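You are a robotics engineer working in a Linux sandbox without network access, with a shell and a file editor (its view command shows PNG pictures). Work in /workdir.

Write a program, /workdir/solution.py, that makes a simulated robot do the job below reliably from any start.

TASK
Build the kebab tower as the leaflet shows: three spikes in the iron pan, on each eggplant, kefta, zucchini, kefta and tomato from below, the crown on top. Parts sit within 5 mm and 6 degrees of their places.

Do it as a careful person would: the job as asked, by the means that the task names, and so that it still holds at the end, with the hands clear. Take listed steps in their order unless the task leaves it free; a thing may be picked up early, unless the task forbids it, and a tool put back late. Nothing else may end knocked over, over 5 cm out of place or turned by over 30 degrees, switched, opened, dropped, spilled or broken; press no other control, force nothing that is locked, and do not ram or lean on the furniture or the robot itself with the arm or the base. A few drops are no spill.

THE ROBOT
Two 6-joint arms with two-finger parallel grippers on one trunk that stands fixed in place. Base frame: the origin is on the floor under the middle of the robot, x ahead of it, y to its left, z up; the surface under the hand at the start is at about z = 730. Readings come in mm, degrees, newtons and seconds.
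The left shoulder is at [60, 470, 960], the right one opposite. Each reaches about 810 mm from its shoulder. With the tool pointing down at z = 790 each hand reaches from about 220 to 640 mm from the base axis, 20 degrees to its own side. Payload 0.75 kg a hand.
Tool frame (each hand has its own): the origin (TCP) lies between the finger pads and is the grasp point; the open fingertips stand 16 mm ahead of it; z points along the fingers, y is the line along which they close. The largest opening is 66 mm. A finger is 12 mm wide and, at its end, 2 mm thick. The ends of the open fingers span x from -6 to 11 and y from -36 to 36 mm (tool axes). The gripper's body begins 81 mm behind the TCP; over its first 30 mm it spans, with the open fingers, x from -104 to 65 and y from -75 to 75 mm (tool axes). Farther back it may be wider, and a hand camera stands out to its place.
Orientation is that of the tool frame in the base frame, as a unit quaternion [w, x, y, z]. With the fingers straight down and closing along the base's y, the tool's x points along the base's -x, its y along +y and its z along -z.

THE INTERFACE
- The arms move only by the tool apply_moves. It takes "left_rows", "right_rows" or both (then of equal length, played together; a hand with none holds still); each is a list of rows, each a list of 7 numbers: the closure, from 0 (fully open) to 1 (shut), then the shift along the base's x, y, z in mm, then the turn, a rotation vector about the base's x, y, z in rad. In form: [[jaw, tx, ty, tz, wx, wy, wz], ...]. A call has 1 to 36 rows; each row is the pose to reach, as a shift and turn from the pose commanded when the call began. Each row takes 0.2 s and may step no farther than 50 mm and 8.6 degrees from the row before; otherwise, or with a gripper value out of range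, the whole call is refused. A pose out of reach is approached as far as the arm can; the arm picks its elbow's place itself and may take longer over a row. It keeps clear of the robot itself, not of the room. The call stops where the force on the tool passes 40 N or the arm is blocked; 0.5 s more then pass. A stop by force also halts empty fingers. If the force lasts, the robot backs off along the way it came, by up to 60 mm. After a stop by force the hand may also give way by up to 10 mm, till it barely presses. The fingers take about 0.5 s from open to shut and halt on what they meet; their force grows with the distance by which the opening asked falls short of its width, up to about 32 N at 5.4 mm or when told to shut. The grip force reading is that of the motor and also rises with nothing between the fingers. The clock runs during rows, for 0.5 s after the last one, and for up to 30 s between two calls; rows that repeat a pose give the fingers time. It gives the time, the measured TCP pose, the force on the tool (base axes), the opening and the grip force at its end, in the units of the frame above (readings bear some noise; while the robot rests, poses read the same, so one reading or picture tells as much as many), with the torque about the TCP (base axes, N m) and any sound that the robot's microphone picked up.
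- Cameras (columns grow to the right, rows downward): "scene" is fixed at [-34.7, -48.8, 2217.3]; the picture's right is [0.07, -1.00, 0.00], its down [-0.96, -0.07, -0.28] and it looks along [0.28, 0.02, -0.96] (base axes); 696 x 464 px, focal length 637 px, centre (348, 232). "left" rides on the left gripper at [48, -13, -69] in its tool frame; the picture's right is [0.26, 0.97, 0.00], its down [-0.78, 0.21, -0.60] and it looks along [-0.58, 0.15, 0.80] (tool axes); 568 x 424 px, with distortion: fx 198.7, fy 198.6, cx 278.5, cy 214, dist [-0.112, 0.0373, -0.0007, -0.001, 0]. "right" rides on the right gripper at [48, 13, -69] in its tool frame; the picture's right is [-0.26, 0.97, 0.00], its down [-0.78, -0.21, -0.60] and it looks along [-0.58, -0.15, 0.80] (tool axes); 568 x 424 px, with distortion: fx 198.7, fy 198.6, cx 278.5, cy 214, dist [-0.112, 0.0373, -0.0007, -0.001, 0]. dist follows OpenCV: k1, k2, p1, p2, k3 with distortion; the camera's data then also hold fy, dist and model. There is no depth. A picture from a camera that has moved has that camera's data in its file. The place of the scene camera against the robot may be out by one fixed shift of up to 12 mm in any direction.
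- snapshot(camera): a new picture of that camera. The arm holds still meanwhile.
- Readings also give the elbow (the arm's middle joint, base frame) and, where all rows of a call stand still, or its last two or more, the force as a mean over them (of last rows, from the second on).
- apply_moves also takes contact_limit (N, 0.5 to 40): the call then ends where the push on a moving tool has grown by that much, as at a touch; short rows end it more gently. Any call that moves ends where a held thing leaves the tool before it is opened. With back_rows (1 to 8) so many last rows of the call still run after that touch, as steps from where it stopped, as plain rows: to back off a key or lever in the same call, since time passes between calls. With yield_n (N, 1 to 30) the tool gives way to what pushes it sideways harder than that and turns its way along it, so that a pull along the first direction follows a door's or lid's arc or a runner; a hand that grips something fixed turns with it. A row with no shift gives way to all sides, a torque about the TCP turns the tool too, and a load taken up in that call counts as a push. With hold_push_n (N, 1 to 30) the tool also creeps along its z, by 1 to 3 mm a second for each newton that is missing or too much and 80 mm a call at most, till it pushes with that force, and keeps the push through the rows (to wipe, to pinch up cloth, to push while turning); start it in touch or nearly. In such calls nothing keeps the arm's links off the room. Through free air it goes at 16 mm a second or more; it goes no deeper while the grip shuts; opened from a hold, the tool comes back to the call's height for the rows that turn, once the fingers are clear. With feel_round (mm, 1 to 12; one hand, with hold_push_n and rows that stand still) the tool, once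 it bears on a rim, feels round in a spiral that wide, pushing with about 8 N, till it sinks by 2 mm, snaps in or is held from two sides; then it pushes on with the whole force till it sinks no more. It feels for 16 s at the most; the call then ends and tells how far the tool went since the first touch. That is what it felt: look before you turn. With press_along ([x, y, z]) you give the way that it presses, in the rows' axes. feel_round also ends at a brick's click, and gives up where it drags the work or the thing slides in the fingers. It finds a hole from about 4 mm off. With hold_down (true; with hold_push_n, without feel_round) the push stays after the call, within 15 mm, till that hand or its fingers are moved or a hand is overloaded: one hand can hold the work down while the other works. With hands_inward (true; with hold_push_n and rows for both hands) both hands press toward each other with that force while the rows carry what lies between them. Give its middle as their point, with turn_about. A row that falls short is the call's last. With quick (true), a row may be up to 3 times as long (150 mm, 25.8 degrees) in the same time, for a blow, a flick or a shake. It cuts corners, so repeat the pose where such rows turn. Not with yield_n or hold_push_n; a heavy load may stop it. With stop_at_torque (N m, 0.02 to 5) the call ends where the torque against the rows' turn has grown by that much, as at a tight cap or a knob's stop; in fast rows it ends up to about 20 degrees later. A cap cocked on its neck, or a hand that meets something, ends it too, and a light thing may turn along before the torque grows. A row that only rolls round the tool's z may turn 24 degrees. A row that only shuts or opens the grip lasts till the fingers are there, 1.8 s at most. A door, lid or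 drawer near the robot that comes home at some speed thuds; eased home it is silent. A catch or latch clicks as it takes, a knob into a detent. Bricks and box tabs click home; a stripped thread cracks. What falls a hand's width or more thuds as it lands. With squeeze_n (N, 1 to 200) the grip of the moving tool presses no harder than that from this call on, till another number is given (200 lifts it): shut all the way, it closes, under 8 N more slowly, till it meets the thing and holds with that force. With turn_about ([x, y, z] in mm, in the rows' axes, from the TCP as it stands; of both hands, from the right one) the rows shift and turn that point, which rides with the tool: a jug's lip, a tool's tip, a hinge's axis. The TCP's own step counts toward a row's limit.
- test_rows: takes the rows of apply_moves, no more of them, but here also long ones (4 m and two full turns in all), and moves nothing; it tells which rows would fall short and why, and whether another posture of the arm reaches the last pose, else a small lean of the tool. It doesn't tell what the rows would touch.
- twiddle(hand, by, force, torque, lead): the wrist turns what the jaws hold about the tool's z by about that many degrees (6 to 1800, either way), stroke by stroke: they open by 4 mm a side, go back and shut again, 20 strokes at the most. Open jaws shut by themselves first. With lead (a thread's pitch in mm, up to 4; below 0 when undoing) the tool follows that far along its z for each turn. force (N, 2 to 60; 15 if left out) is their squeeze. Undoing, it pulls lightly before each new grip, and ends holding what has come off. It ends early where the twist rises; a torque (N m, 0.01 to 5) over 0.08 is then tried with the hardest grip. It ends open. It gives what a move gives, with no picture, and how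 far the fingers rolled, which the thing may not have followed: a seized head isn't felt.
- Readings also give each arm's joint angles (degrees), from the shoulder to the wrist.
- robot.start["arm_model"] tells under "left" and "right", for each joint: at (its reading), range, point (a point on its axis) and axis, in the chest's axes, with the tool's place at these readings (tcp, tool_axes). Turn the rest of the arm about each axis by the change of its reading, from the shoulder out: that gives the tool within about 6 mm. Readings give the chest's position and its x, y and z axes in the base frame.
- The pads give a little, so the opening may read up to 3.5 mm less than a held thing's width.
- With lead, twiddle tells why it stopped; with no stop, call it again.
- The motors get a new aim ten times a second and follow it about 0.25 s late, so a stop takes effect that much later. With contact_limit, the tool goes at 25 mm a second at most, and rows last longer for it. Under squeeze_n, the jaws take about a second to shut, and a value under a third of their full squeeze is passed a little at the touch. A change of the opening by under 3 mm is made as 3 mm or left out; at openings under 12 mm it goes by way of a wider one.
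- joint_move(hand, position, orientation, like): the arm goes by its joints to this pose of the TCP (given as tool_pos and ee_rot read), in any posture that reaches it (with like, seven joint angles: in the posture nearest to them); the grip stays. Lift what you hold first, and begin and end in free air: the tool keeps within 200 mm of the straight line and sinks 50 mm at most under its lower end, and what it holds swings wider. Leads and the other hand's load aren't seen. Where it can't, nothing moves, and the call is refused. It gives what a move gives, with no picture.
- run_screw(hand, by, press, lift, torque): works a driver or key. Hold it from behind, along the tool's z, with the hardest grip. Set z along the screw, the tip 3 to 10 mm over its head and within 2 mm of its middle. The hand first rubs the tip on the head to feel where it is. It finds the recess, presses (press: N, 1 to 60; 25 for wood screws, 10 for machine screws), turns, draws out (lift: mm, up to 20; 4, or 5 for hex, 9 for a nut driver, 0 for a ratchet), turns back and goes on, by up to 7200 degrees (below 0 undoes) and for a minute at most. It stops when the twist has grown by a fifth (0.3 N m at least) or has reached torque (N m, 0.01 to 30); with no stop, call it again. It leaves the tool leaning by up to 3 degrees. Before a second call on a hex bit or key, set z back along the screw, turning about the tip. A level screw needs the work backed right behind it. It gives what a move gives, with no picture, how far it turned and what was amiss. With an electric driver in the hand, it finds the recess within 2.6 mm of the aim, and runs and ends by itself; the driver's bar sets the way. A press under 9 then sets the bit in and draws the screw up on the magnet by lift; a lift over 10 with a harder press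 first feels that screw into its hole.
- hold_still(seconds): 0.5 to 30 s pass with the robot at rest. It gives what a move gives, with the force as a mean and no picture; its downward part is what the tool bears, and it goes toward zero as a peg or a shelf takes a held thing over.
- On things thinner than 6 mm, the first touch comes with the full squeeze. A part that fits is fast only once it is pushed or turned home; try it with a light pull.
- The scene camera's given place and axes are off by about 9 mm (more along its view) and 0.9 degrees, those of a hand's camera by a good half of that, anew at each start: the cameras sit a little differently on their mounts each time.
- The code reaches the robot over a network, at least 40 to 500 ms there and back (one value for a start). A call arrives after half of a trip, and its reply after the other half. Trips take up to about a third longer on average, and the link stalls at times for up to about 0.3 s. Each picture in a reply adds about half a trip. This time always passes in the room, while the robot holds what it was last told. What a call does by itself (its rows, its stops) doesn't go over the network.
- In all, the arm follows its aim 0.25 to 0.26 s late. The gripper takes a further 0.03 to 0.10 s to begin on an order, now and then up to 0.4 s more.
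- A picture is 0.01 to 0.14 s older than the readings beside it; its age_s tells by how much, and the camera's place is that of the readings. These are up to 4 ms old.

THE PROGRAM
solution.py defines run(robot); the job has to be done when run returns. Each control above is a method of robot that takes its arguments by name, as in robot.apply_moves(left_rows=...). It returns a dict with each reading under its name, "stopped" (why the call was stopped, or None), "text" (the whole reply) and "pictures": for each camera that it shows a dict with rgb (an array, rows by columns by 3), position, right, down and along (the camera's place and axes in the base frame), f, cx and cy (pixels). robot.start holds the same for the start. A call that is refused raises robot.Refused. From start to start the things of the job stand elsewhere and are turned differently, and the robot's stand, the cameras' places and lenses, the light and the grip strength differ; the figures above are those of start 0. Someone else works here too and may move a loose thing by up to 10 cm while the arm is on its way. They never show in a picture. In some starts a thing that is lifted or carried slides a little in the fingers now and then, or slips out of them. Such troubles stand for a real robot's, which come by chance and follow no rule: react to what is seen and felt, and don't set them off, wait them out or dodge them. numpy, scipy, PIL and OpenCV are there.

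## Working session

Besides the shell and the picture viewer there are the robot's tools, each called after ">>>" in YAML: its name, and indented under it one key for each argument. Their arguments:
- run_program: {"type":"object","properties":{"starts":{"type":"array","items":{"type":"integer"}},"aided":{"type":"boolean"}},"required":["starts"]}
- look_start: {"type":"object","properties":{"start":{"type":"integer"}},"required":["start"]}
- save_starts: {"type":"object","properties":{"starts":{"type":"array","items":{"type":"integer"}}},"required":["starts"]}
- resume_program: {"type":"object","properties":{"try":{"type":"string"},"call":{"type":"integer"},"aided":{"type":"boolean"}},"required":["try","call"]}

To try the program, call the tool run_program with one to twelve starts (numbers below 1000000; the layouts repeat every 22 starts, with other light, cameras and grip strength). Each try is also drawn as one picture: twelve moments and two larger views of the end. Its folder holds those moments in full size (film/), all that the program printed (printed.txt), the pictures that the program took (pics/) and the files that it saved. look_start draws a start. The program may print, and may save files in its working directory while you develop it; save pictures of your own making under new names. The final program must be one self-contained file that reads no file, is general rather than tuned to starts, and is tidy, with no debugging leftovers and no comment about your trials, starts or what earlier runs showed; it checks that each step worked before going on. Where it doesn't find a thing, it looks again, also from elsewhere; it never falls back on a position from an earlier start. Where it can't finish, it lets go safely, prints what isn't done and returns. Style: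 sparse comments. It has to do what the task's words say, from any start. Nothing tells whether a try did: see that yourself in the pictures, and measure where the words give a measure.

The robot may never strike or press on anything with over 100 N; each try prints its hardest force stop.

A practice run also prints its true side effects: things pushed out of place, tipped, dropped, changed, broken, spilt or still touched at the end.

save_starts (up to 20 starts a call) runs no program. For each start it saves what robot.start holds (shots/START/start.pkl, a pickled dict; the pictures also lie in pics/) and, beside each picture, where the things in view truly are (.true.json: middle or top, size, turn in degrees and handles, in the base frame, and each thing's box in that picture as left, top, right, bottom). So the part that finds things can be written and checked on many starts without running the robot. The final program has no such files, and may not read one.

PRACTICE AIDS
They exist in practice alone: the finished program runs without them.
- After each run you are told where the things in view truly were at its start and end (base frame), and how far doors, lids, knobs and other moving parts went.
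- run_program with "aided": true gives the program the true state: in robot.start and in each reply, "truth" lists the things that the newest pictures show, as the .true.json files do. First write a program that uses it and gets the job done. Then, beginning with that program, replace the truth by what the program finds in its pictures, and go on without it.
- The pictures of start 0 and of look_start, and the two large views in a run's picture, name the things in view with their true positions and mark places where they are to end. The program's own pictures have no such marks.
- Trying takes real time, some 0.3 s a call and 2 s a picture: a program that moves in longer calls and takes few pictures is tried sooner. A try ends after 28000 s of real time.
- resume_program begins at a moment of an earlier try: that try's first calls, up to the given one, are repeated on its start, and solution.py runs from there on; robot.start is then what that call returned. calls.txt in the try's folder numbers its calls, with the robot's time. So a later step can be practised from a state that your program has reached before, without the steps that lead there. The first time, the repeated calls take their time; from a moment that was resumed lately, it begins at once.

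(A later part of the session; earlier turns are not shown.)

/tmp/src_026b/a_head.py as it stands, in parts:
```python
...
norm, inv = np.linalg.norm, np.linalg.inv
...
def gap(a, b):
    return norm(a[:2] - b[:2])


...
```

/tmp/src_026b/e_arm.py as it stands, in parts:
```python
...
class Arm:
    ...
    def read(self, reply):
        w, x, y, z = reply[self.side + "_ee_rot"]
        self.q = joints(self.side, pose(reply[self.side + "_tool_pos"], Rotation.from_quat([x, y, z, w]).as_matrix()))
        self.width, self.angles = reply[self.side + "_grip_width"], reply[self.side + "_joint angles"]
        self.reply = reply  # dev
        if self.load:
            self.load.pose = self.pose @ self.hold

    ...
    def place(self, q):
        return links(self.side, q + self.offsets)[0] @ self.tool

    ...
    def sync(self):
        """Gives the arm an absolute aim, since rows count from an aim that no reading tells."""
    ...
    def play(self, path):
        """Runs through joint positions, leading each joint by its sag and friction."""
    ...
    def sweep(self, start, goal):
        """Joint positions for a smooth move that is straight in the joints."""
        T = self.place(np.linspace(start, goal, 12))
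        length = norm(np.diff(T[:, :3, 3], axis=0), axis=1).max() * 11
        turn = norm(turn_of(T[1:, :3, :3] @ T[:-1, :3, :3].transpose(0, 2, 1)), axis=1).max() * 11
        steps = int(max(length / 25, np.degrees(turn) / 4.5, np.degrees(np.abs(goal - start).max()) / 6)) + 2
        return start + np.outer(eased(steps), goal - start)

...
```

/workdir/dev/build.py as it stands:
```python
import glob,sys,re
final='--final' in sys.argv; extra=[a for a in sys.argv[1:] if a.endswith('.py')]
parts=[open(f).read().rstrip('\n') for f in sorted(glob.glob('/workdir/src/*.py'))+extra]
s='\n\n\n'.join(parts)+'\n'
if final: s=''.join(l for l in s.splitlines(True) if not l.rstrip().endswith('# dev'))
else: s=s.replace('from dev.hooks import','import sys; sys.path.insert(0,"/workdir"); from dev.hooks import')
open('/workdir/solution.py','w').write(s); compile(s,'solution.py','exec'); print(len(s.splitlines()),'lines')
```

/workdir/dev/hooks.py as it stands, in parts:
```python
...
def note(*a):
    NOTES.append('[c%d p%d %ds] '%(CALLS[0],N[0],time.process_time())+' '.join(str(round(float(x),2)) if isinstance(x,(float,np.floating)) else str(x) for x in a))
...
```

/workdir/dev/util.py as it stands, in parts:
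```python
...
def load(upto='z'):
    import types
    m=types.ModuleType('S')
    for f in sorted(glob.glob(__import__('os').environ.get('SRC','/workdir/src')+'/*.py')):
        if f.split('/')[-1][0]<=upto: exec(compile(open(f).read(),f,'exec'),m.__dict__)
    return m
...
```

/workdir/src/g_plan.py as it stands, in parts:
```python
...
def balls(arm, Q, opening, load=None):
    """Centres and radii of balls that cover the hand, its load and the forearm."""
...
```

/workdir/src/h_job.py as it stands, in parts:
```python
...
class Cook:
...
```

>>> run_program:
  starts: [5006,5009,5001,5011,5012,5013,5014,5015,5016,5017,5018,5019]
  aided: false

```text
start 5006: the program ran to its end; ended at 1093 s after 490 calls; force stops 0; side effects: none; picture: runs/029_start5006/film.png
truly, at the start (base frame, mm): iron drip pan middle [499.0, 19.0, 745.0], turned -91.0 degrees; steel spike middle [543.0, -137.0, 820.0], turned -82.0 degrees; steel spike middle [551.0, -191.0, 820.0], turned -82.0 degrees; steel spike middle [558.0, -246.0, 820.0], turned -82.0 degrees; eggplant round middle [510.0, 219.0, 749.0], turned 111.0 degrees; eggplant round middle [353.0, 217.0, 749.0], turned -112.0 degrees; eggplant round middle [365.0, 439.0, 741.0], turned -162.0 degrees; kefta patty middle [290.0, -409.0, 742.0], turned -77.0 degrees; kefta patty middle [405.0, -400.0, 742.0], turned -50.0 degrees; kefta patty middle [649.0, -219.0, 742.0], turned 148.0 degrees; zucchini round middle [358.0, 308.0, 748.0], turned -85.0 degrees; zucchini round middle [485.0, 399.0, 745.0], turned -156.0 degrees; zucchini round middle [318.0, 65.0, 740.0], turned -64.0 degrees; kefta patty middle [506.0, -430.0, 742.0], turned 173.0 degrees; kefta patty middle [354.0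, -274.0, 750.0], turned 134.0 degrees; kefta patty middle [281.0, -145.0, 747.0], turned -161.0 degrees
truly, at the end (base frame, mm): iron drip pan middle [499.0, 19.0, 745.0], turned -91.0 degrees; eggplant round middle [549.0, 17.0, 781.0], turned 130.0 degrees; eggplant round middle [475.0, 63.0, 781.0], turned 140.0 degrees; eggplant round middle [473.0, -24.0, 781.0], turned 66.0 degrees; kefta patty middle [549.0, 18.0, 848.0], turned -143.0 degrees; kefta patty middle [474.0, 62.0, 848.0], turned -103.0 degrees; kefta patty middle [472.0, -24.0, 804.0], turned 172.0 degrees; zucchini round middle [549.0, 17.0, 826.0], turned 136.0 degrees; zucchini round middle [476.0, 62.0, 826.0], turned 79.0 degrees; zucchini round middle [472.0, -23.0, 826.0], turned -70.0 degrees; kefta patty middle [549.0, 17.0, 804.0], turned 143.0 degrees; kefta patty middle [473.0, -24.0, 848.0], turned 51.0 degrees; kefta patty middle [474.0, 62.0, 804.0], turned -84.0 degrees; small tomato middle [549.0, 17.0, 875.0], turned 114.0 degrees; small tomato middle [473.0, -23.0, 875.0], turned 65.0 degrees; small tomato middle [474.0, 63.0, 875.0], turned -111.0 degrees
Trying again, since the crown is not where it was.
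The tower is built.

start 5009: the program ran to its end; ended at 945 s after 473 calls; force stops 0; side effects: none; picture: runs/029_start5009/film.png
truly, at the start (base frame, mm): iron drip pan middle [530.0, -40.0, 745.0], turned -90.0 degrees; steel spike middle [635.0, -196.0, 820.0], turned -100.0 degrees; steel spike middle [626.0, -250.0, 820.0], turned -100.0 degrees; steel spike middle [616.0, -304.0, 820.0], turned -100.0 degrees; eggplant round middle [693.0, 395.0, 741.0], turned -44.0 degrees; eggplant round middle [322.0, 176.0, 741.0], turned -138.0 degrees; eggplant round middle [676.0, 94.0, 741.0], turned 175.0 degrees; kefta patty middle [377.0, -263.0, 750.0], turned 36.0 degrees; kefta patty middle [506.0, -282.0, 750.0], turned 76.0 degrees; kefta patty middle [397.0, -366.0, 750.0], turned 81.0 degrees; zucchini round middle [560.0, 243.0, 748.0], turned 163.0 degrees; zucchini round middle [682.0, 170.0, 740.0], turned 160.0 degrees; zucchini round middle [423.0, 97.0, 748.0], turned 152.0 degrees; kefta patty middle [327.0, -163.0, 742.0], turned 134.0 degrees; kefta patty middle [491.0, -480.0, 742.0], turned 2.0 degrees; kefta patty middle [382.0, -490.0, 742.0], turned -12.0 degrees
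truly, at the end (base frame, mm): iron drip pan middle [530.0, -40.0, 745.0], turned -90.0 degrees; steel spike middle [505.0, 3.0, 826.0], turned -38.0 degrees; eggplant round middle [505.0, 3.0, 781.0], turned -128.0 degrees; eggplant round middle [579.0, -40.0, 781.0], turned -144.0 degrees; eggplant round middle [505.0, -84.0, 781.0], turned 173.0 degrees; kefta patty middle [504.0, -84.0, 848.0], turned 138.0 degrees; kefta patty middle [504.0, -84.0, 804.0], turned 147.0 degrees; kefta patty middle [505.0, 4.0, 848.0], turned -21.0 degrees; zucchini round middle [505.0, 3.0, 826.0], turned 175.0 degrees; zucchini round middle [505.0, -82.0, 826.0], turned 153.0 degrees; zucchini round middle [581.0, -40.0, 826.0], turned 164.0 degrees; kefta patty middle [504.0, 3.0, 804.0], turned 151.0 degrees; kefta patty middle [579.0, -41.0, 804.0], turned 142.0 degrees; kefta patty middle [580.0, -39.0, 848.0], turned 162.0 degrees; small tomato middle [505.0, -84.0, 875.0], turned 46.0 degrees; small tomato middle [504.0, 4.0, 875.0], turned 126.0 degrees
The tower is built.

start 5001: the program ran to its end; ended at 920 s after 470 calls; force stops 0; side effects: none; picture: runs/029_start5001/film.png
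truly, at the start (base frame, mm): iron drip pan middle [521.0, -24.0, 745.0], turned -89.0 degrees; steel spike middle [569.0, -202.0, 820.0], turned -76.0 degrees; steel spike middle [582.0, -255.0, 820.0], turned -76.0 degrees; steel spike middle [595.0, -308.0, 820.0], turned -76.0 degrees; eggplant round middle [619.0, 255.0, 747.0], turned -122.0 degrees; eggplant round middle [395.0, 251.0, 749.0], turned 105.0 degrees; eggplant round middle [347.0, -93.0, 741.0], turned 38.0 degrees; kefta patty middle [350.0, -188.0, 750.0], turned 53.0 degrees; kefta patty middle [483.0, -197.0, 750.0], turned 114.0 degrees; kefta patty middle [520.0, -494.0, 742.0], turned 110.0 degrees; zucchini round middle [371.0, 40.0, 740.0], turned 129.0 degrees; zucchini round middle [365.0, 351.0, 744.0], turned -126.0 degrees; zucchini round middle [458.0, 115.0, 748.0], turned 93.0 degrees; kefta patty middle [501.0, -397.0, 750.0], turned 133.0 degrees; kefta patty middle [352.0, -368.0, 750.0], turned 18.0 degrees; kefta patty middle [679.0, -180.0, 742.0], turned -22.0 degrees
truly, at the end (base frame, mm): iron drip pan middle [521.0, -24.0, 745.0], turned -89.0 degrees; eggplant round middle [496.0, 18.0, 781.0], turned -172.0 degrees; eggplant round middle [496.0, -67.0, 781.0], turned -147.0 degrees; eggplant round middle [570.0, -24.0, 781.0], turned -29.0 degrees; kefta patty middle [572.0, -23.0, 848.0], turned -27.0 degrees; kefta patty middle [495.0, 19.0, 804.0], turned 155.0 degrees; kefta patty middle [497.0, -66.0, 848.0], turned -142.0 degrees; zucchini round middle [497.0, -67.0, 826.0], turned 112.0 degrees; zucchini round middle [570.0, -23.0, 826.0], turned 77.0 degrees; zucchini round middle [496.0, 19.0, 826.0], turned 117.0 degrees; kefta patty middle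 [497.0, -66.0, 804.0], turned -143.0 degrees; kefta patty middle [495.0, 19.0, 848.0], turned -90.0 degrees; kefta patty middle [570.0, -23.0, 804.0], turned 2.0 degrees; small tomato middle [571.0, -24.0, 875.0], turned -83.0 degrees; small tomato middle [495.0, 20.0, 875.0], turned 124.0 degrees; small tomato middle [497.0, -67.0, 875.0], turned 146.0 degrees
The tower is built.

start 5011: the program ran to its end; ended at 1020 s after 508 calls; force stops 0; side effects: none; picture: runs/029_start5011/film.png
truly, at the start (base frame, mm): iron drip pan middle [585.0, -42.0, 745.0], turned 174.0 degrees; steel spike middle [624.0, -200.0, 820.0], turned -78.0 degrees; steel spike middle [636.0, -253.0, 820.0], turned -78.0 degrees; steel spike middle [648.0, -307.0, 820.0], turned -78.0 degrees; eggplant round middle [334.0, 298.0, 741.0], turned -137.0 degrees; eggplant round middle [405.0, 215.0, 749.0], turned -23.0 degrees; eggplant round middle [453.0, 109.0, 749.0], turned 94.0 degrees; kefta patty middle [392.0, -273.0, 750.0], turned 64.0 degrees; kefta patty middle [449.0, -496.0, 742.0], turned 57.0 degrees; kefta patty middle [365.0, -505.0, 742.0], turned 75.0 degrees; zucchini round middle [344.0, 380.0, 740.0], turned 131.0 degrees; zucchini round middle [610.0, 341.0, 746.0], turned 122.0 degrees; zucchini round middle [650.0, 127.0, 740.0], turned -145.0 degrees; kefta patty middle [420.0, -47.0, 742.0], turned 146.0 degrees; kefta patty middle [477.0, -366.0, 750.0], turned 82.0 degrees; kefta patty middle [314.0, -338.0, 742.0], turned 174.0 degrees
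truly, at the end (base frame, mm): iron drip pan middle [585.0, -42.0, 745.0], turned 174.0 degrees; eggplant round middle [581.0, -92.0, 781.0], turned -101.0 degrees; eggplant round middle [545.0, -12.0, 781.0], turned 57.0 degrees; eggplant round middle [631.0, -20.0, 781.0], turned 52.0 degrees; kefta patty middle [544.0, -11.0, 804.0], turned -32.0 degrees; kefta patty middle [545.0, -12.0, 848.0], turned -152.0 degrees; kefta patty middle [579.0, -91.0, 848.0], turned -128.0 degrees; zucchini round middle [630.0, -21.0, 826.0], turned -6.0 degrees; zucchini round middle [581.0, -91.0, 826.0], turned 24.0 degrees; zucchini round middle [546.0, -12.0, 826.0], turned -162.0 degrees; kefta patty middle [579.0, -92.0, 804.0], turned 92.0 degrees; kefta patty middle [630.0, -22.0, 804.0], turned 10.0 degrees; kefta patty middle [630.0, -21.0, 848.0], turned 60.0 degrees; small tomato middle [545.0, -12.0, 875.0], turned -142.0 degrees; small tomato middle [631.0, -23.0, 875.0], turned 21.0 degrees; small tomato middle [580.0, -91.0, 875.0], turned 78.0 degrees
Trying again, since the right arm stopped short (None).
The tower is built.

start 5012: the program ran to its end; ended at 957 s after 454 calls; force stops 0; side effects: none; picture: runs/029_start5012/film.png
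truly, at the start (base frame, mm): iron drip pan middle [454.0, 13.0, 745.0], turned 2.0 degrees; steel spike middle [575.0, -162.0, 820.0], turned -70.0 degrees; steel spike middle [594.0, -214.0, 820.0], turned -70.0 degrees; steel spike middle [613.0, -265.0, 820.0], turned -70.0 degrees; eggplant round middle [412.0, 430.0, 741.0], turned -147.0 degrees; eggplant round middle [286.0, 310.0, 741.0], turned 84.0 degrees; eggplant round middle [625.0, 296.0, 741.0], turned -2.0 degrees; kefta patty middle [328.0, -249.0, 750.0], turned -66.0 degrees; kefta patty middle [341.0, -452.0, 742.0], turned -138.0 degrees; kefta patty middle [462.0, -470.0, 742.0], turned 168.0 degrees; zucchini round middle [505.0, 435.0, 740.0], turned 149.0 degrees; zucchini round middle [628.0, 383.0, 740.0], turned 114.0 degrees; zucchini round middle [303.0, 62.0, 740.0], turned 78.0 degrees; kefta patty middle [471.0, -132.0, 750.0], turned 13.0 degrees; kefta patty middle [494.0, -362.0, 748.0], turned -4.0 degrees; kefta patty middle [327.0, -331.0, 750.0], turned 60.0 degrees
truly, at the end (base frame, mm): iron drip pan middle [454.0, 13.0, 745.0], turned 2.0 degrees; eggplant round middle [498.0, -11.0, 781.0], turned -86.0 degrees; eggplant round middle [411.0, -15.0, 781.0], turned -156.0 degrees; eggplant round middle [452.0, 63.0, 781.0], turned -20.0 degrees; kefta patty middle [412.0, -14.0, 848.0], turned -157.0 degrees; kefta patty middle [453.0, 63.0, 848.0], turned 145.0 degrees; kefta patty middle [499.0, -10.0, 804.0], turned 145.0 degrees; zucchini round middle [411.0, -15.0, 826.0], turned 41.0 degrees; zucchini round middle [452.0, 62.0, 826.0], turned 78.0 degrees; zucchini round middle [497.0, -12.0, 826.0], turned 121.0 degrees; kefta patty middle [453.0, 63.0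, 804.0], turned -24.0 degrees; kefta patty middle [412.0, -14.0, 804.0], turned 60.0 degrees; kefta patty middle [499.0, -11.0, 848.0], turned -150.0 degrees; small tomato middle [497.0, -11.0, 875.0], turned 3.0 degrees; small tomato middle [412.0, -13.0, 875.0], turned -141.0 degrees; small tomato middle [453.0, 63.0, 875.0], turned 67.0 degrees
The tower is built.

start 5013: the program ran to its end; ended at 946 s after 488 calls; force stops 0; side effects: none; picture: runs/029_start5013/film.png
truly, at the start (base frame, mm): iron drip pan middle [480.0, -90.0, 745.0], turned -90.0 degrees; steel spike middle [605.0, -279.0, 820.0], turned -99.0 degrees; steel spike middle [596.0, -333.0, 820.0], turned -99.0 degrees; steel spike middle [588.0, -388.0, 820.0], turned -99.0 degrees; eggplant round middle [290.0, 151.0, 745.0], turned -142.0 degrees; eggplant round middle [624.0, 239.0, 741.0], turned 160.0 degrees; eggplant round middle [323.0, 75.0, 749.0], turned -8.0 degrees; kefta patty middle [449.0, -226.0, 750.0], turned -2.0 degrees; kefta patty middle [623.0, -118.0, 742.0], turned -100.0 degrees; kefta patty middle [451.0, -295.0, 750.0], turned -156.0 degrees; zucchini round middle [320.0, -47.0, 740.0], turned 24.0 degrees; zucchini round middle [497.0, 55.0, 748.0], turned -156.0 degrees; zucchini round middle [604.0, 104.0, 740.0], turned 90.0 degrees; kefta patty middle [340.0, -547.0, 742.0], turned -100.0 degrees; kefta patty middle [276.0, -346.0, 742.0], turned -33.0 degrees; small tomato middle [699.0, 285.0, 745.0], turned -177.0 degrees
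truly, at the end (base frame, mm): iron drip pan middle [480.0, -90.0, 745.0], turned -90.0 degrees; steel spike middle [455.0, -47.0, 826.0], turned -57.0 degrees; steel spike middle [530.0, -90.0, 826.0], turned -57.0 degrees; eggplant round middle [455.0, -134.0, 781.0], turned 133.0 degrees; eggplant round middle [455.0, -46.0, 781.0], turned 155.0 degrees; eggplant round middle [529.0, -90.0, 781.0], turned -15.0 degrees; kefta patty middle [531.0, -90.0, 804.0], turned -15.0 degrees; kefta patty middle [455.0, -46.0, 804.0], turned -40.0 degrees; kefta patty middle [455.0, -133.0, 804.0], turned -67.0 degrees; zucchini round middle [530.0, -90.0, 826.0], turned 55.0 degrees; zucchini round middle [454.0, -134.0, 826.0], turned -132.0 degrees; zucchini round middle [456.0, -47.0, 826.0], turned 72.0 degrees; kefta patty middle [530.0, -89.0, 848.0], turned 93.0 degrees; kefta patty middle [455.0, -47.0, 848.0], turned -123.0 degrees; kefta patty middle [455.0, -134.0, 848.0], turned 116.0 degrees; small tomato middle [455.0, -46.0, 875.0], turned 141.0 degrees
The tower is built.

start 5014: the program ran to its end; ended at 1017 s after 466 calls; force stops 0; side effects: none; picture: runs/029_start5014/film.png
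truly, at the start (base frame, mm): iron drip pan middle [449.0, -103.0, 745.0], turned -91.0 degrees; steel spike middle [544.0, -257.0, 820.0], turned -96.0 degrees; steel spike middle [539.0, -312.0, 820.0], turned -96.0 degrees; steel spike middle [533.0, -367.0, 820.0], turned -96.0 degrees; eggplant round middle [427.0, 293.0, 748.0], turned 2.0 degrees; eggplant round middle [279.0, 202.0, 741.0], turned 144.0 degrees; eggplant round middle [644.0, 247.0, 741.0], turned 142.0 degrees; kefta patty middle [372.0, -562.0, 742.0], turned -86.0 degrees; kefta patty middle [648.0, -337.0, 742.0], turned 49.0 degrees; kefta patty middle [370.0, -487.0, 747.0], turned 79.0 degrees; zucchini round middle [591.0, 336.0, 740.0], turned -43.0 degrees; zucchini round middle [489.0, 155.0, 748.0], turned -91.0 degrees; zucchini round middle [293.0, -8.0, 740.0], turned 131.0 degrees; kefta patty middle [446.0, -309.0, 750.0], turned 173.0 degrees; kefta patty middle [297.0, -169.0, 742.0], turned 91.0 degrees; kefta patty middle [474.0, -452.0, 750.0], turned -63.0 degrees
truly, at the end (base frame, mm): iron drip pan middle [449.0, -103.0, 745.0], turned -91.0 degrees; eggplant round middle [423.0, -146.0, 781.0], turned -106.0 degrees; eggplant round middle [425.0, -59.0, 781.0], turned 107.0 degrees; kefta patty middle [499.0, -104.0, 848.0], turned 93.0 degrees; kefta patty middle [424.0, -59.0, 848.0], turned -139.0 degrees; zucchini round middle [426.0, -59.0, 826.0], turned -115.0 degrees; zucchini round middle [423.0, -146.0, 826.0], turned -61.0 degrees; kefta patty middle [422.0, -146.0, 804.0], turned 139.0 degrees; kefta patty middle [426.0, -60.0, 804.0], turned 104.0 degrees; kefta patty middle [422.0, -147.0, 848.0], turned 2.0 degrees; small tomato middle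 [422.0, -145.0, 875.0], turned -11.0 degrees; small tomato middle [499.0, -103.0, 875.0], turned 124.0 degrees; small tomato middle [424.0, -58.0, 875.0], turned -122.0 degrees; spike crown middle [442.0, -113.0, 918.0], turned 149.0 degrees; meat board middle [394.0, -352.0, 734.0], turned -89.0 degrees; steel skewer middle [455.0, 401.0, 748.0], turned -90.0 degrees
The tower is built.

start 5015: the program ran to its end; ended at 1081 s after 536 calls; force stops 0; side effects: none; picture: runs/029_start5015/film.png
truly, at the start (base frame, mm): iron drip pan middle [508.0, -3.0, 745.0], turned -93.0 degrees; steel spike middle [549.0, -167.0, 820.0], turned -73.0 degrees; steel spike middle [564.0, -220.0, 820.0], turned -73.0 degrees; steel spike middle [580.0, -273.0, 820.0], turned -73.0 degrees; eggplant round middle [354.0, 394.0, 747.0], turned -119.0 degrees; eggplant round middle [430.0, 263.0, 749.0], turned 161.0 degrees; eggplant round middle [276.0, 299.0, 741.0], turned -73.0 degrees; kefta patty middle [278.0, -91.0, 742.0], turned 121.0 degrees; kefta patty middle [337.0, -243.0, 750.0], turned 156.0 degrees; kefta patty middle [405.0, -298.0, 750.0], turned -152.0 degrees; zucchini round middle [468.0, 421.0, 740.0], turned -130.0 degrees; zucchini round middle [350.0, 93.0, 740.0], turned 83.0 degrees; zucchini round middle [596.0, 388.0, 740.0], turned 126.0 degrees; kefta patty middle [467.0, -381.0, 747.0], turned 160.0 degrees; kefta patty middle [298.0, -4.0, 742.0], turned -30.0 degrees; kefta patty middle [272.0, -333.0, 745.0], turned -33.0 degrees
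truly, at the end (base frame, mm): iron drip pan middle [508.0, -3.0, 745.0], turned -93.0 degrees; steel spike middle [485.0, 42.0, 826.0], turned -26.0 degrees; eggplant round middle [481.0, -45.0, 781.0], turned 110.0 degrees; eggplant round middle [485.0, 42.0, 781.0], turned 58.0 degrees; eggplant round middle [557.0, -4.0, 781.0], turned 24.0 degrees; kefta patty middle [486.0, 41.0, 804.0], turned 157.0 degrees; kefta patty middle [557.0, -5.0, 848.0], turned -83.0 degrees; kefta patty middle [485.0, 41.0, 848.0], turned 105.0 degrees; zucchini round middle [558.0, -5.0, 826.0], turned 87.0 degrees; zucchini round middle [481.0, -44.0, 826.0], turned 64.0 degrees; zucchini round middle [485.0, 41.0, 826.0], turned 84.0 degrees; kefta patty middle [481.0, -45.0, 804.0], turned -151.0 degrees; kefta patty middle [558.0, -4.0, 804.0], turned -90.0 degrees; kefta patty middle [481.0, -45.0, 848.0], turned -172.0 degrees; small tomato middle [557.0, -4.0, 875.0], turned 172.0 degrees; small tomato middle [485.0, 43.0, 875.0], turned -164.0 degrees
Trying again, since the place for the kefta is not to be made out.
The tower is built.

start 5016: the program ran to its end; ended at 1118 s after 515 calls; force stops 0; side effects: none; picture: runs/029_start5016/film.png
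truly, at the start (base frame, mm): iron drip pan middle [496.0, 5.0, 745.0], turned -81.0 degrees; steel spike middle [571.0, -156.0, 820.0], turned -81.0 degrees; steel spike middle [579.0, -211.0, 820.0], turned -81.0 degrees; steel spike middle [588.0, -265.0, 820.0], turned -81.0 degrees; eggplant round middle [303.0, 396.0, 746.0], turned 58.0 degrees; eggplant round middle [320.0, 110.0, 741.0], turned -89.0 degrees; eggplant round middle [365.0, 247.0, 749.0], turned 28.0 degrees; kefta patty middle [293.0, -132.0, 746.0], turned 128.0 degrees; kefta patty middle [352.0, -449.0, 742.0], turned 75.0 degrees; kefta patty middle [333.0, -47.0, 742.0], turned -134.0 degrees; zucchini round middle [479.0, 328.0, 748.0], turned -91.0 degrees; zucchini round middle [635.0, 355.0, 740.0], turned -5.0 degrees; zucchini round middle [278.0, 25.0, 740.0], turned 161.0 degrees; kefta patty middle [269.0, -271.0, 742.0], turned 27.0 degrees; kefta patty middle [473.0, -423.0, 742.0], turned -164.0 degrees; kefta patty middle [342.0, -338.0, 750.0], turned -169.0 degrees
truly, at the end (base frame, mm): iron drip pan middle [496.0, 5.0, 745.0], turned -81.0 degrees; steel spike middle [465.0, 45.0, 826.0], turned -27.0 degrees; eggplant round middle [466.0, 45.0, 781.0], turned -98.0 degrees; eggplant round middle [478.0, -41.0, 781.0], turned -107.0 degrees; eggplant round middle [547.0, 12.0, 781.0], turned 70.0 degrees; kefta patty middle [546.0, 13.0, 804.0], turned -176.0 degrees; kefta patty middle [547.0, 13.0, 848.0], turned 22.0 degrees; kefta patty middle [466.0, 44.0, 804.0], turned -128.0 degrees; zucchini round middle [546.0, 12.0, 826.0], turned -36.0 degrees; zucchini round middle [464.0, 45.0, 826.0], turned -47.0 degrees; zucchini round middle [479.0, -41.0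, 826.0], turned 119.0 degrees; kefta patty middle [478.0, -41.0, 848.0], turned -82.0 degrees; kefta patty middle [478.0, -42.0, 804.0], turned 160.0 degrees; kefta patty middle [466.0, 45.0, 848.0], turned 81.0 degrees; small tomato middle [545.0, 13.0, 875.0], turned -134.0 degrees; small tomato middle [478.0, -41.0, 875.0], turned -17.0 degrees
Trying again, since this grip does not suit the eggplant as it lies.
Trying again, since the right arm stopped short (stopped in row 8 (right hand): the held thing left the tool; the commanded pose is now the measured one).
The tower is built.

start 5017: the program ran to its end; ended at 931 s after 447 calls; force stops 0; side effects: none; picture: runs/029_start5017/film.png
truly, at the start (base frame, mm): iron drip pan middle [479.0, 25.0, 745.0], turned -89.0 degrees; steel spike middle [543.0, -139.0, 820.0], turned -99.0 degrees; steel spike middle [535.0, -193.0, 820.0], turned -99.0 degrees; steel spike middle [527.0, -247.0, 820.0], turned -99.0 degrees; eggplant round middle [273.0, 401.0, 741.0], turned -132.0 degrees; eggplant round middle [366.0, 238.0, 749.0], turned 97.0 degrees; eggplant round middle [536.0, 263.0, 749.0], turned 41.0 degrees; kefta patty middle [429.0, -313.0, 750.0], turned -3.0 degrees; kefta patty middle [364.0, -460.0, 742.0], turned -84.0 degrees; kefta patty middle [711.0, -237.0, 742.0], turned 138.0 degrees; zucchini round middle [682.0, 311.0, 740.0], turned -46.0 degrees; zucchini round middle [270.0, 238.0, 740.0], turned -172.0 degrees; zucchini round middle [323.0, 87.0, 740.0], turned 173.0 degrees; kefta patty middle [293.0, 2.0, 742.0], turned 11.0 degrees; kefta patty middle [322.0, -67.0, 742.0], turned -77.0 degrees; kefta patty middle [465.0, -440.0, 742.0],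 turned -145.0 degrees
truly, at the end (base frame, mm): iron drip pan middle [479.0, 25.0, 745.0], turned -89.0 degrees; steel spike middle [453.0, 68.0, 826.0], turned -32.0 degrees; steel spike middle [454.0, -18.0, 826.0], turned -80.0 degrees; eggplant round middle [453.0, 68.0, 781.0], turned -36.0 degrees; eggplant round middle [455.0, -18.0, 781.0], turned -125.0 degrees; eggplant round middle [528.0, 27.0, 781.0], turned 22.0 degrees; kefta patty middle [455.0, -18.0, 804.0], turned -69.0 degrees; kefta patty middle [454.0, 68.0, 848.0], turned -144.0 degrees; kefta patty middle [528.0, 25.0, 848.0], turned 174.0 degrees; zucchini round middle [529.0, 26.0, 826.0], turned -94.0 degrees; zucchini round middle [453.0, 69.0, 826.0], turned -58.0 degrees; zucchini round middle [454.0, -18.0, 826.0], turned 155.0 degrees; kefta patty middle [454.0, 69.0, 804.0], turned -13.0 degrees; kefta patty middle [529.0, 27.0, 804.0], turned -77.0 degrees; kefta patty middle [454.0, -18.0, 848.0], turned 173.0 degrees; small tomato middle [454.0, 68.0, 875.0], turned -178.0 degrees
The tower is built.

start 5018: the program ran to its end; ended at 982 s after 459 calls; force stops 0; side effects: none; picture: runs/029_start5018/film.png
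truly, at the start (base frame, mm): iron drip pan middle [480.0, 10.0, 745.0], turned -90.0 degrees; steel spike middle [567.0, -148.0, 820.0], turned -98.0 degrees; steel spike middle [560.0, -203.0, 820.0], turned -98.0 degrees; steel spike middle [552.0, -257.0, 820.0], turned -98.0 degrees; eggplant round middle [420.0, 223.0, 749.0], turned -175.0 degrees; eggplant round middle [326.0, 174.0, 741.0], turned 4.0 degrees; eggplant round middle [330.0, -21.0, 741.0], turned 43.0 degrees; kefta patty middle [327.0, 71.0, 742.0], turned 97.0 degrees; kefta patty middle [297.0, -273.0, 748.0], turned 151.0 degrees; kefta patty middle [396.0, -384.0, 746.0], turned -4.0 degrees; zucchini round middle [635.0, 97.0, 740.0], turned -110.0 degrees; zucchini round middle [497.0, 269.0, 748.0], turned 28.0 degrees; zucchini round middle [473.0, 439.0, 740.0], turned 76.0 degrees; kefta patty middle [267.0, -184.0, 742.0], turned 80.0 degrees; kefta patty middle [483.0, -271.0, 747.0], turned 155.0 degrees; small tomato middle [287.0, 429.0, 745.0], turned 158.0 degrees
truly, at the end (base frame, mm): iron drip pan middle [480.0, 10.0, 745.0], turned -90.0 degrees; steel spike middle [455.0, 53.0, 826.0], turned -31.0 degrees; eggplant round middle [531.0, 11.0, 781.0], turned -141.0 degrees; eggplant round middle [456.0, 53.0, 781.0], turned 81.0 degrees; eggplant round middle [455.0, -33.0, 781.0], turned -4.0 degrees; kefta patty middle [455.0, 54.0, 804.0], turned 168.0 degrees; kefta patty middle [530.0, 10.0, 848.0], turned 27.0 degrees; kefta patty middle [455.0, -34.0, 848.0], turned 123.0 degrees; zucchini round middle [455.0, -33.0, 826.0], turned -67.0 degrees; zucchini round middle [455.0, 54.0, 826.0], turned 49.0 degrees; zucchini round middle [531.0, 10.0, 826.0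], turned -68.0 degrees; kefta patty middle [455.0, 54.0, 848.0], turned -12.0 degrees; kefta patty middle [456.0, -34.0, 804.0], turned -15.0 degrees; kefta patty middle [530.0, 11.0, 804.0], turned -149.0 degrees; small tomato middle [454.0, -32.0, 875.0], turned 9.0 degrees; small tomato middle [530.0, 10.0, 875.0], turned -91.0 degrees
The tower is built.

start 5019: the program ran to its end; ended at 1130 s after 547 calls; force stops 0; side effects: none; picture: runs/029_start5019/film.png
truly, at the start (base frame, mm): iron drip pan middle [553.0, 5.0, 745.0], turned -94.0 degrees; steel spike middle [588.0, -142.0, 820.0], turned -79.0 degrees; steel spike middle [598.0, -196.0, 820.0], turned -79.0 degrees; steel spike middle [608.0, -250.0, 820.0], turned -79.0 degrees; eggplant round middle [358.0, 58.0, 741.0], turned 112.0 degrees; eggplant round middle [506.0, 318.0, 749.0], turned 161.0 degrees; eggplant round middle [317.0, 312.0, 741.0], turned 75.0 degrees; kefta patty middle [340.0, -28.0, 742.0], turned 96.0 degrees; kefta patty middle [417.0, -451.0, 742.0], turned 141.0 degrees; kefta patty middle [347.0, -257.0, 748.0], turned -52.0 degrees; zucchini round middle [666.0, 147.0, 740.0], turned -180.0 degrees; zucchini round middle [614.0, 434.0, 740.0], turned -17.0 degrees; zucchini round middle [459.0, 151.0, 748.0], turned -57.0 degrees; kefta patty middle [479.0, -324.0, 750.0], turned -4.0 degrees; kefta patty middle [348.0, -102.0, 742.0], turned -144.0 degrees; kefta patty middle [544.0, -418.0, 742.0], turned 121.0 degrees
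truly, at the end (base frame, mm): iron drip pan middle [552.0, 5.0, 745.0], turned -94.0 degrees; eggplant round middle [525.0, -37.0, 781.0], turned 76.0 degrees; eggplant round middle [531.0, 49.0, 781.0], turned 65.0 degrees; eggplant round middle [603.0, 2.0, 781.0], turned -69.0 degrees; kefta patty middle [603.0, 1.0, 804.0], turned 59.0 degrees; kefta patty middle [604.0, 2.0, 848.0], turned 80.0 degrees; kefta patty middle [530.0, 50.0, 848.0], turned 155.0 degrees; zucchini round middle [525.0, -37.0, 826.0], turned -179.0 degrees; zucchini round middle [530.0, 50.0, 826.0], turned -101.0 degrees; zucchini round middle [604.0, 2.0, 826.0], turned 16.0 degrees; kefta patty middle [525.0, -37.0, 848.0], turned -64.0 degrees; kefta patty middle [531.0, 50.0, 804.0], turned -132.0 degrees; kefta patty middle [524.0, -37.0, 804.0], turned 95.0 degrees; small tomato middle [530.0, 50.0, 875.0], turned -34.0 degrees; small tomato middle [602.0, 2.0, 875.0], turned -177.0 degrees; small tomato middle [525.0, -37.0, 875.0], turned -24.0 degrees
Trying again, since the left arm does not reach so far.
The tower is built.
```

```bash
cd /workdir; cat dev/x4.py dev/x6.py; grep -l "INJECT.*crown" runs/*/notes.txt; grep -B6 -A3 "STOPPED" runs/026_start2241/notes.txt | cut -c1-200; for r in 026_start2241 029_start5016; do grep -A1 "FETCH crown" runs/$r/notes.txt | head -1; done; python3 - <<'EOF'
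import glob,re
print([ (f.split('start')[1].split('/')[0], *map(lambda x:round(float(x)),re.search(r'FETCH crown 3 \[(.*?)\]',t)[1].split()[:2])) for f in sorted(glob.glob('/workdir/runs/02[89]*/notes.txt')) if 'FETCH crown' in (t:=open(f).read())])
EOF
```

```text
# fault injection: drop the load part-way through a carry
DROPS = {}
_drive = Cook.drive
def drive(self, arm, goal):
    kind = arm.load and arm.load.kind
    if not hasattr(self, "rng"):
        self.rng, self.carries = np.random.default_rng(int(arm.robot.start["pictures"]["scene"]["rgb"].sum())), Counter()
    if kind and gap(goal[:3, 3], self.scene.pan.p) < 110:
        self.carries[kind] += 1
        if self.carries[kind] in DROPS.get(kind, ()):
            other = self.other(arm)
            route = self.scene.route(arm, goal, balls(other, other.q, other.width, other.load))
            path = np.vstack([arm.sweep(a, b) for a, b in zip(route, route[1:]) if norm(a - b) > 1e-4])
            arm.play(path[:self.rng.integers(1, len(path))])
            note("INJECT drop", kind, arm.load.p)
            arm.grip(arm.width + 9)
            raise Trouble("the held thing left the tool")
    return _drive(self, arm, goal)
Cook.drive = drive
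DROPS.update(eggplant=(2,), kefta=(2, 6), zucchini=(1,), tomato=(2,), crown=(1,))
[c511 p225 129s]   confirm crown [-0.05 -1.16 -0.52] lean 0.51 score 0.92
[c513 p226 129s]   confirm crown [ 0.19  0.18 -0.66] lean 0.76 score 0.87
[c515 p226 129s]   gripped 27.0 of 27.0  miss [ 0.58 -0.84 -0.96] 25.0
[c517 p227 129s]   stages 1
[c517 p227 129s]   in hand 0 [16.04  0.12 33.2 ] [-0.45  0.08  0.03] lean 0.68 score 0.81 width 27.0
[c517 p227 129s]   approach cost 0.83 height 0.0 heading 42.32 [42.08 26.06 81.69 -1.31 44.89 -2.71]
[c518 p227 130s] STOPPED right stopped in row 5 (right hand): the held thing left the tool; the commanded pose is now the measured one 510.99 ["right joints allow a turn about the tool's z of: [160.0,
[c518 p227 130s] TROUBLE the right arm stopped short (stopped in row 5 (right hand): the held thing left the tool; the commanded pose is now the measured one)
[c519 p227 130s] LOST crown [ 649.47 -567.29  855.95]
[c554 p241 133s]   PLACED crown False [ 0.56  1.09 -0.26] 0.71 0.29
[c509 p224 129s] FETCH crown 3 [ 645.5  -563.4   729.37] costs [3.2]
[c447 p197 129s] FETCH crown 3 [ 638.18 -429.04  730.7 ] costs [7.78]
[('20', 485, -598), ('32', 685, -401), ('5001', 734, -464), ('5002', 702, -321), ('5003', 603, -500), ('5004', 684, -401), ('5005', 638, -435), ('5007', 652, -430), ('5008', 535, -524), ('5010', 684, -442), ('5001', 734, -464), ('5006', 648, -372), ('5009', 638, -422), ('5011', 676, -446), ('5012', 601, -411), ('5013', 645, -564), ('5014', 485, -598), ('5015', 620, -450), ('5016', 638, -429), ('5017', 629, -477), ('5018', 602, -417), ('5019', 718, -350)]
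```

```bash
cd /workdir; cat > dev/x7.py <<'EOF'
# fault injection: spikes and crown only; the crown is let go in motion, three times
LAYERS = []
Cook.clear_site = lambda self: None
_drive = Cook.drive
def drive(self, arm, goal):
    if not hasattr(self, "rng"):
        self.rng, self.drops = np.random.default_rng(int(arm.robot.start["pictures"]["scene"]["rgb"].sum())), 0
    if arm.load and arm.load.kind == "crown" and gap(goal[:3, 3], self.scene.pan.p) < 110 and self.drops < 3:
        self.drops += 1
        other = self.other(arm)
        route = self.scene.route(arm, goal, balls(other, other.q, other.width, other.load))
        path = np.vstack([arm.sweep(a, b) for a, b in zip(route, route[1:]) if norm(a - b) > 1e-4])
        X = (arm.place(path) @ arm.hold)[:, :3, 3]
        last = int((norm((X - self.scene.pan.p)[:, :2], axis=1) > 130).sum())
        n = min(int(self.rng.integers(2, max(3, last if self.drops > 1 else min(last, 12)))), 30)
        real = arm.robot
        class Slipping:
            Refused = real.Refused
            def apply_moves(s, **a):
                rows = a[arm.side + "_rows"]
                for row in rows[max(n - 1, 0):]: row[0] = 1 - 36 / 66
                return dict(real.apply_moves(**a), stopped="the held thing left the tool")
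        if not arm.synced: arm.sync()
        note("INJECT drop crown at row", n, "of", len(path), X[min(n, len(X) - 1)])
        arm.robot = Slipping()
        try: arm.play(path[:n + 2])
        finally: arm.robot = real
    return _drive(self, arm, goal)
Cook.drive = drive
EOF
python3 dev/build.py dev/x7.py
```

```text
1734 lines
```

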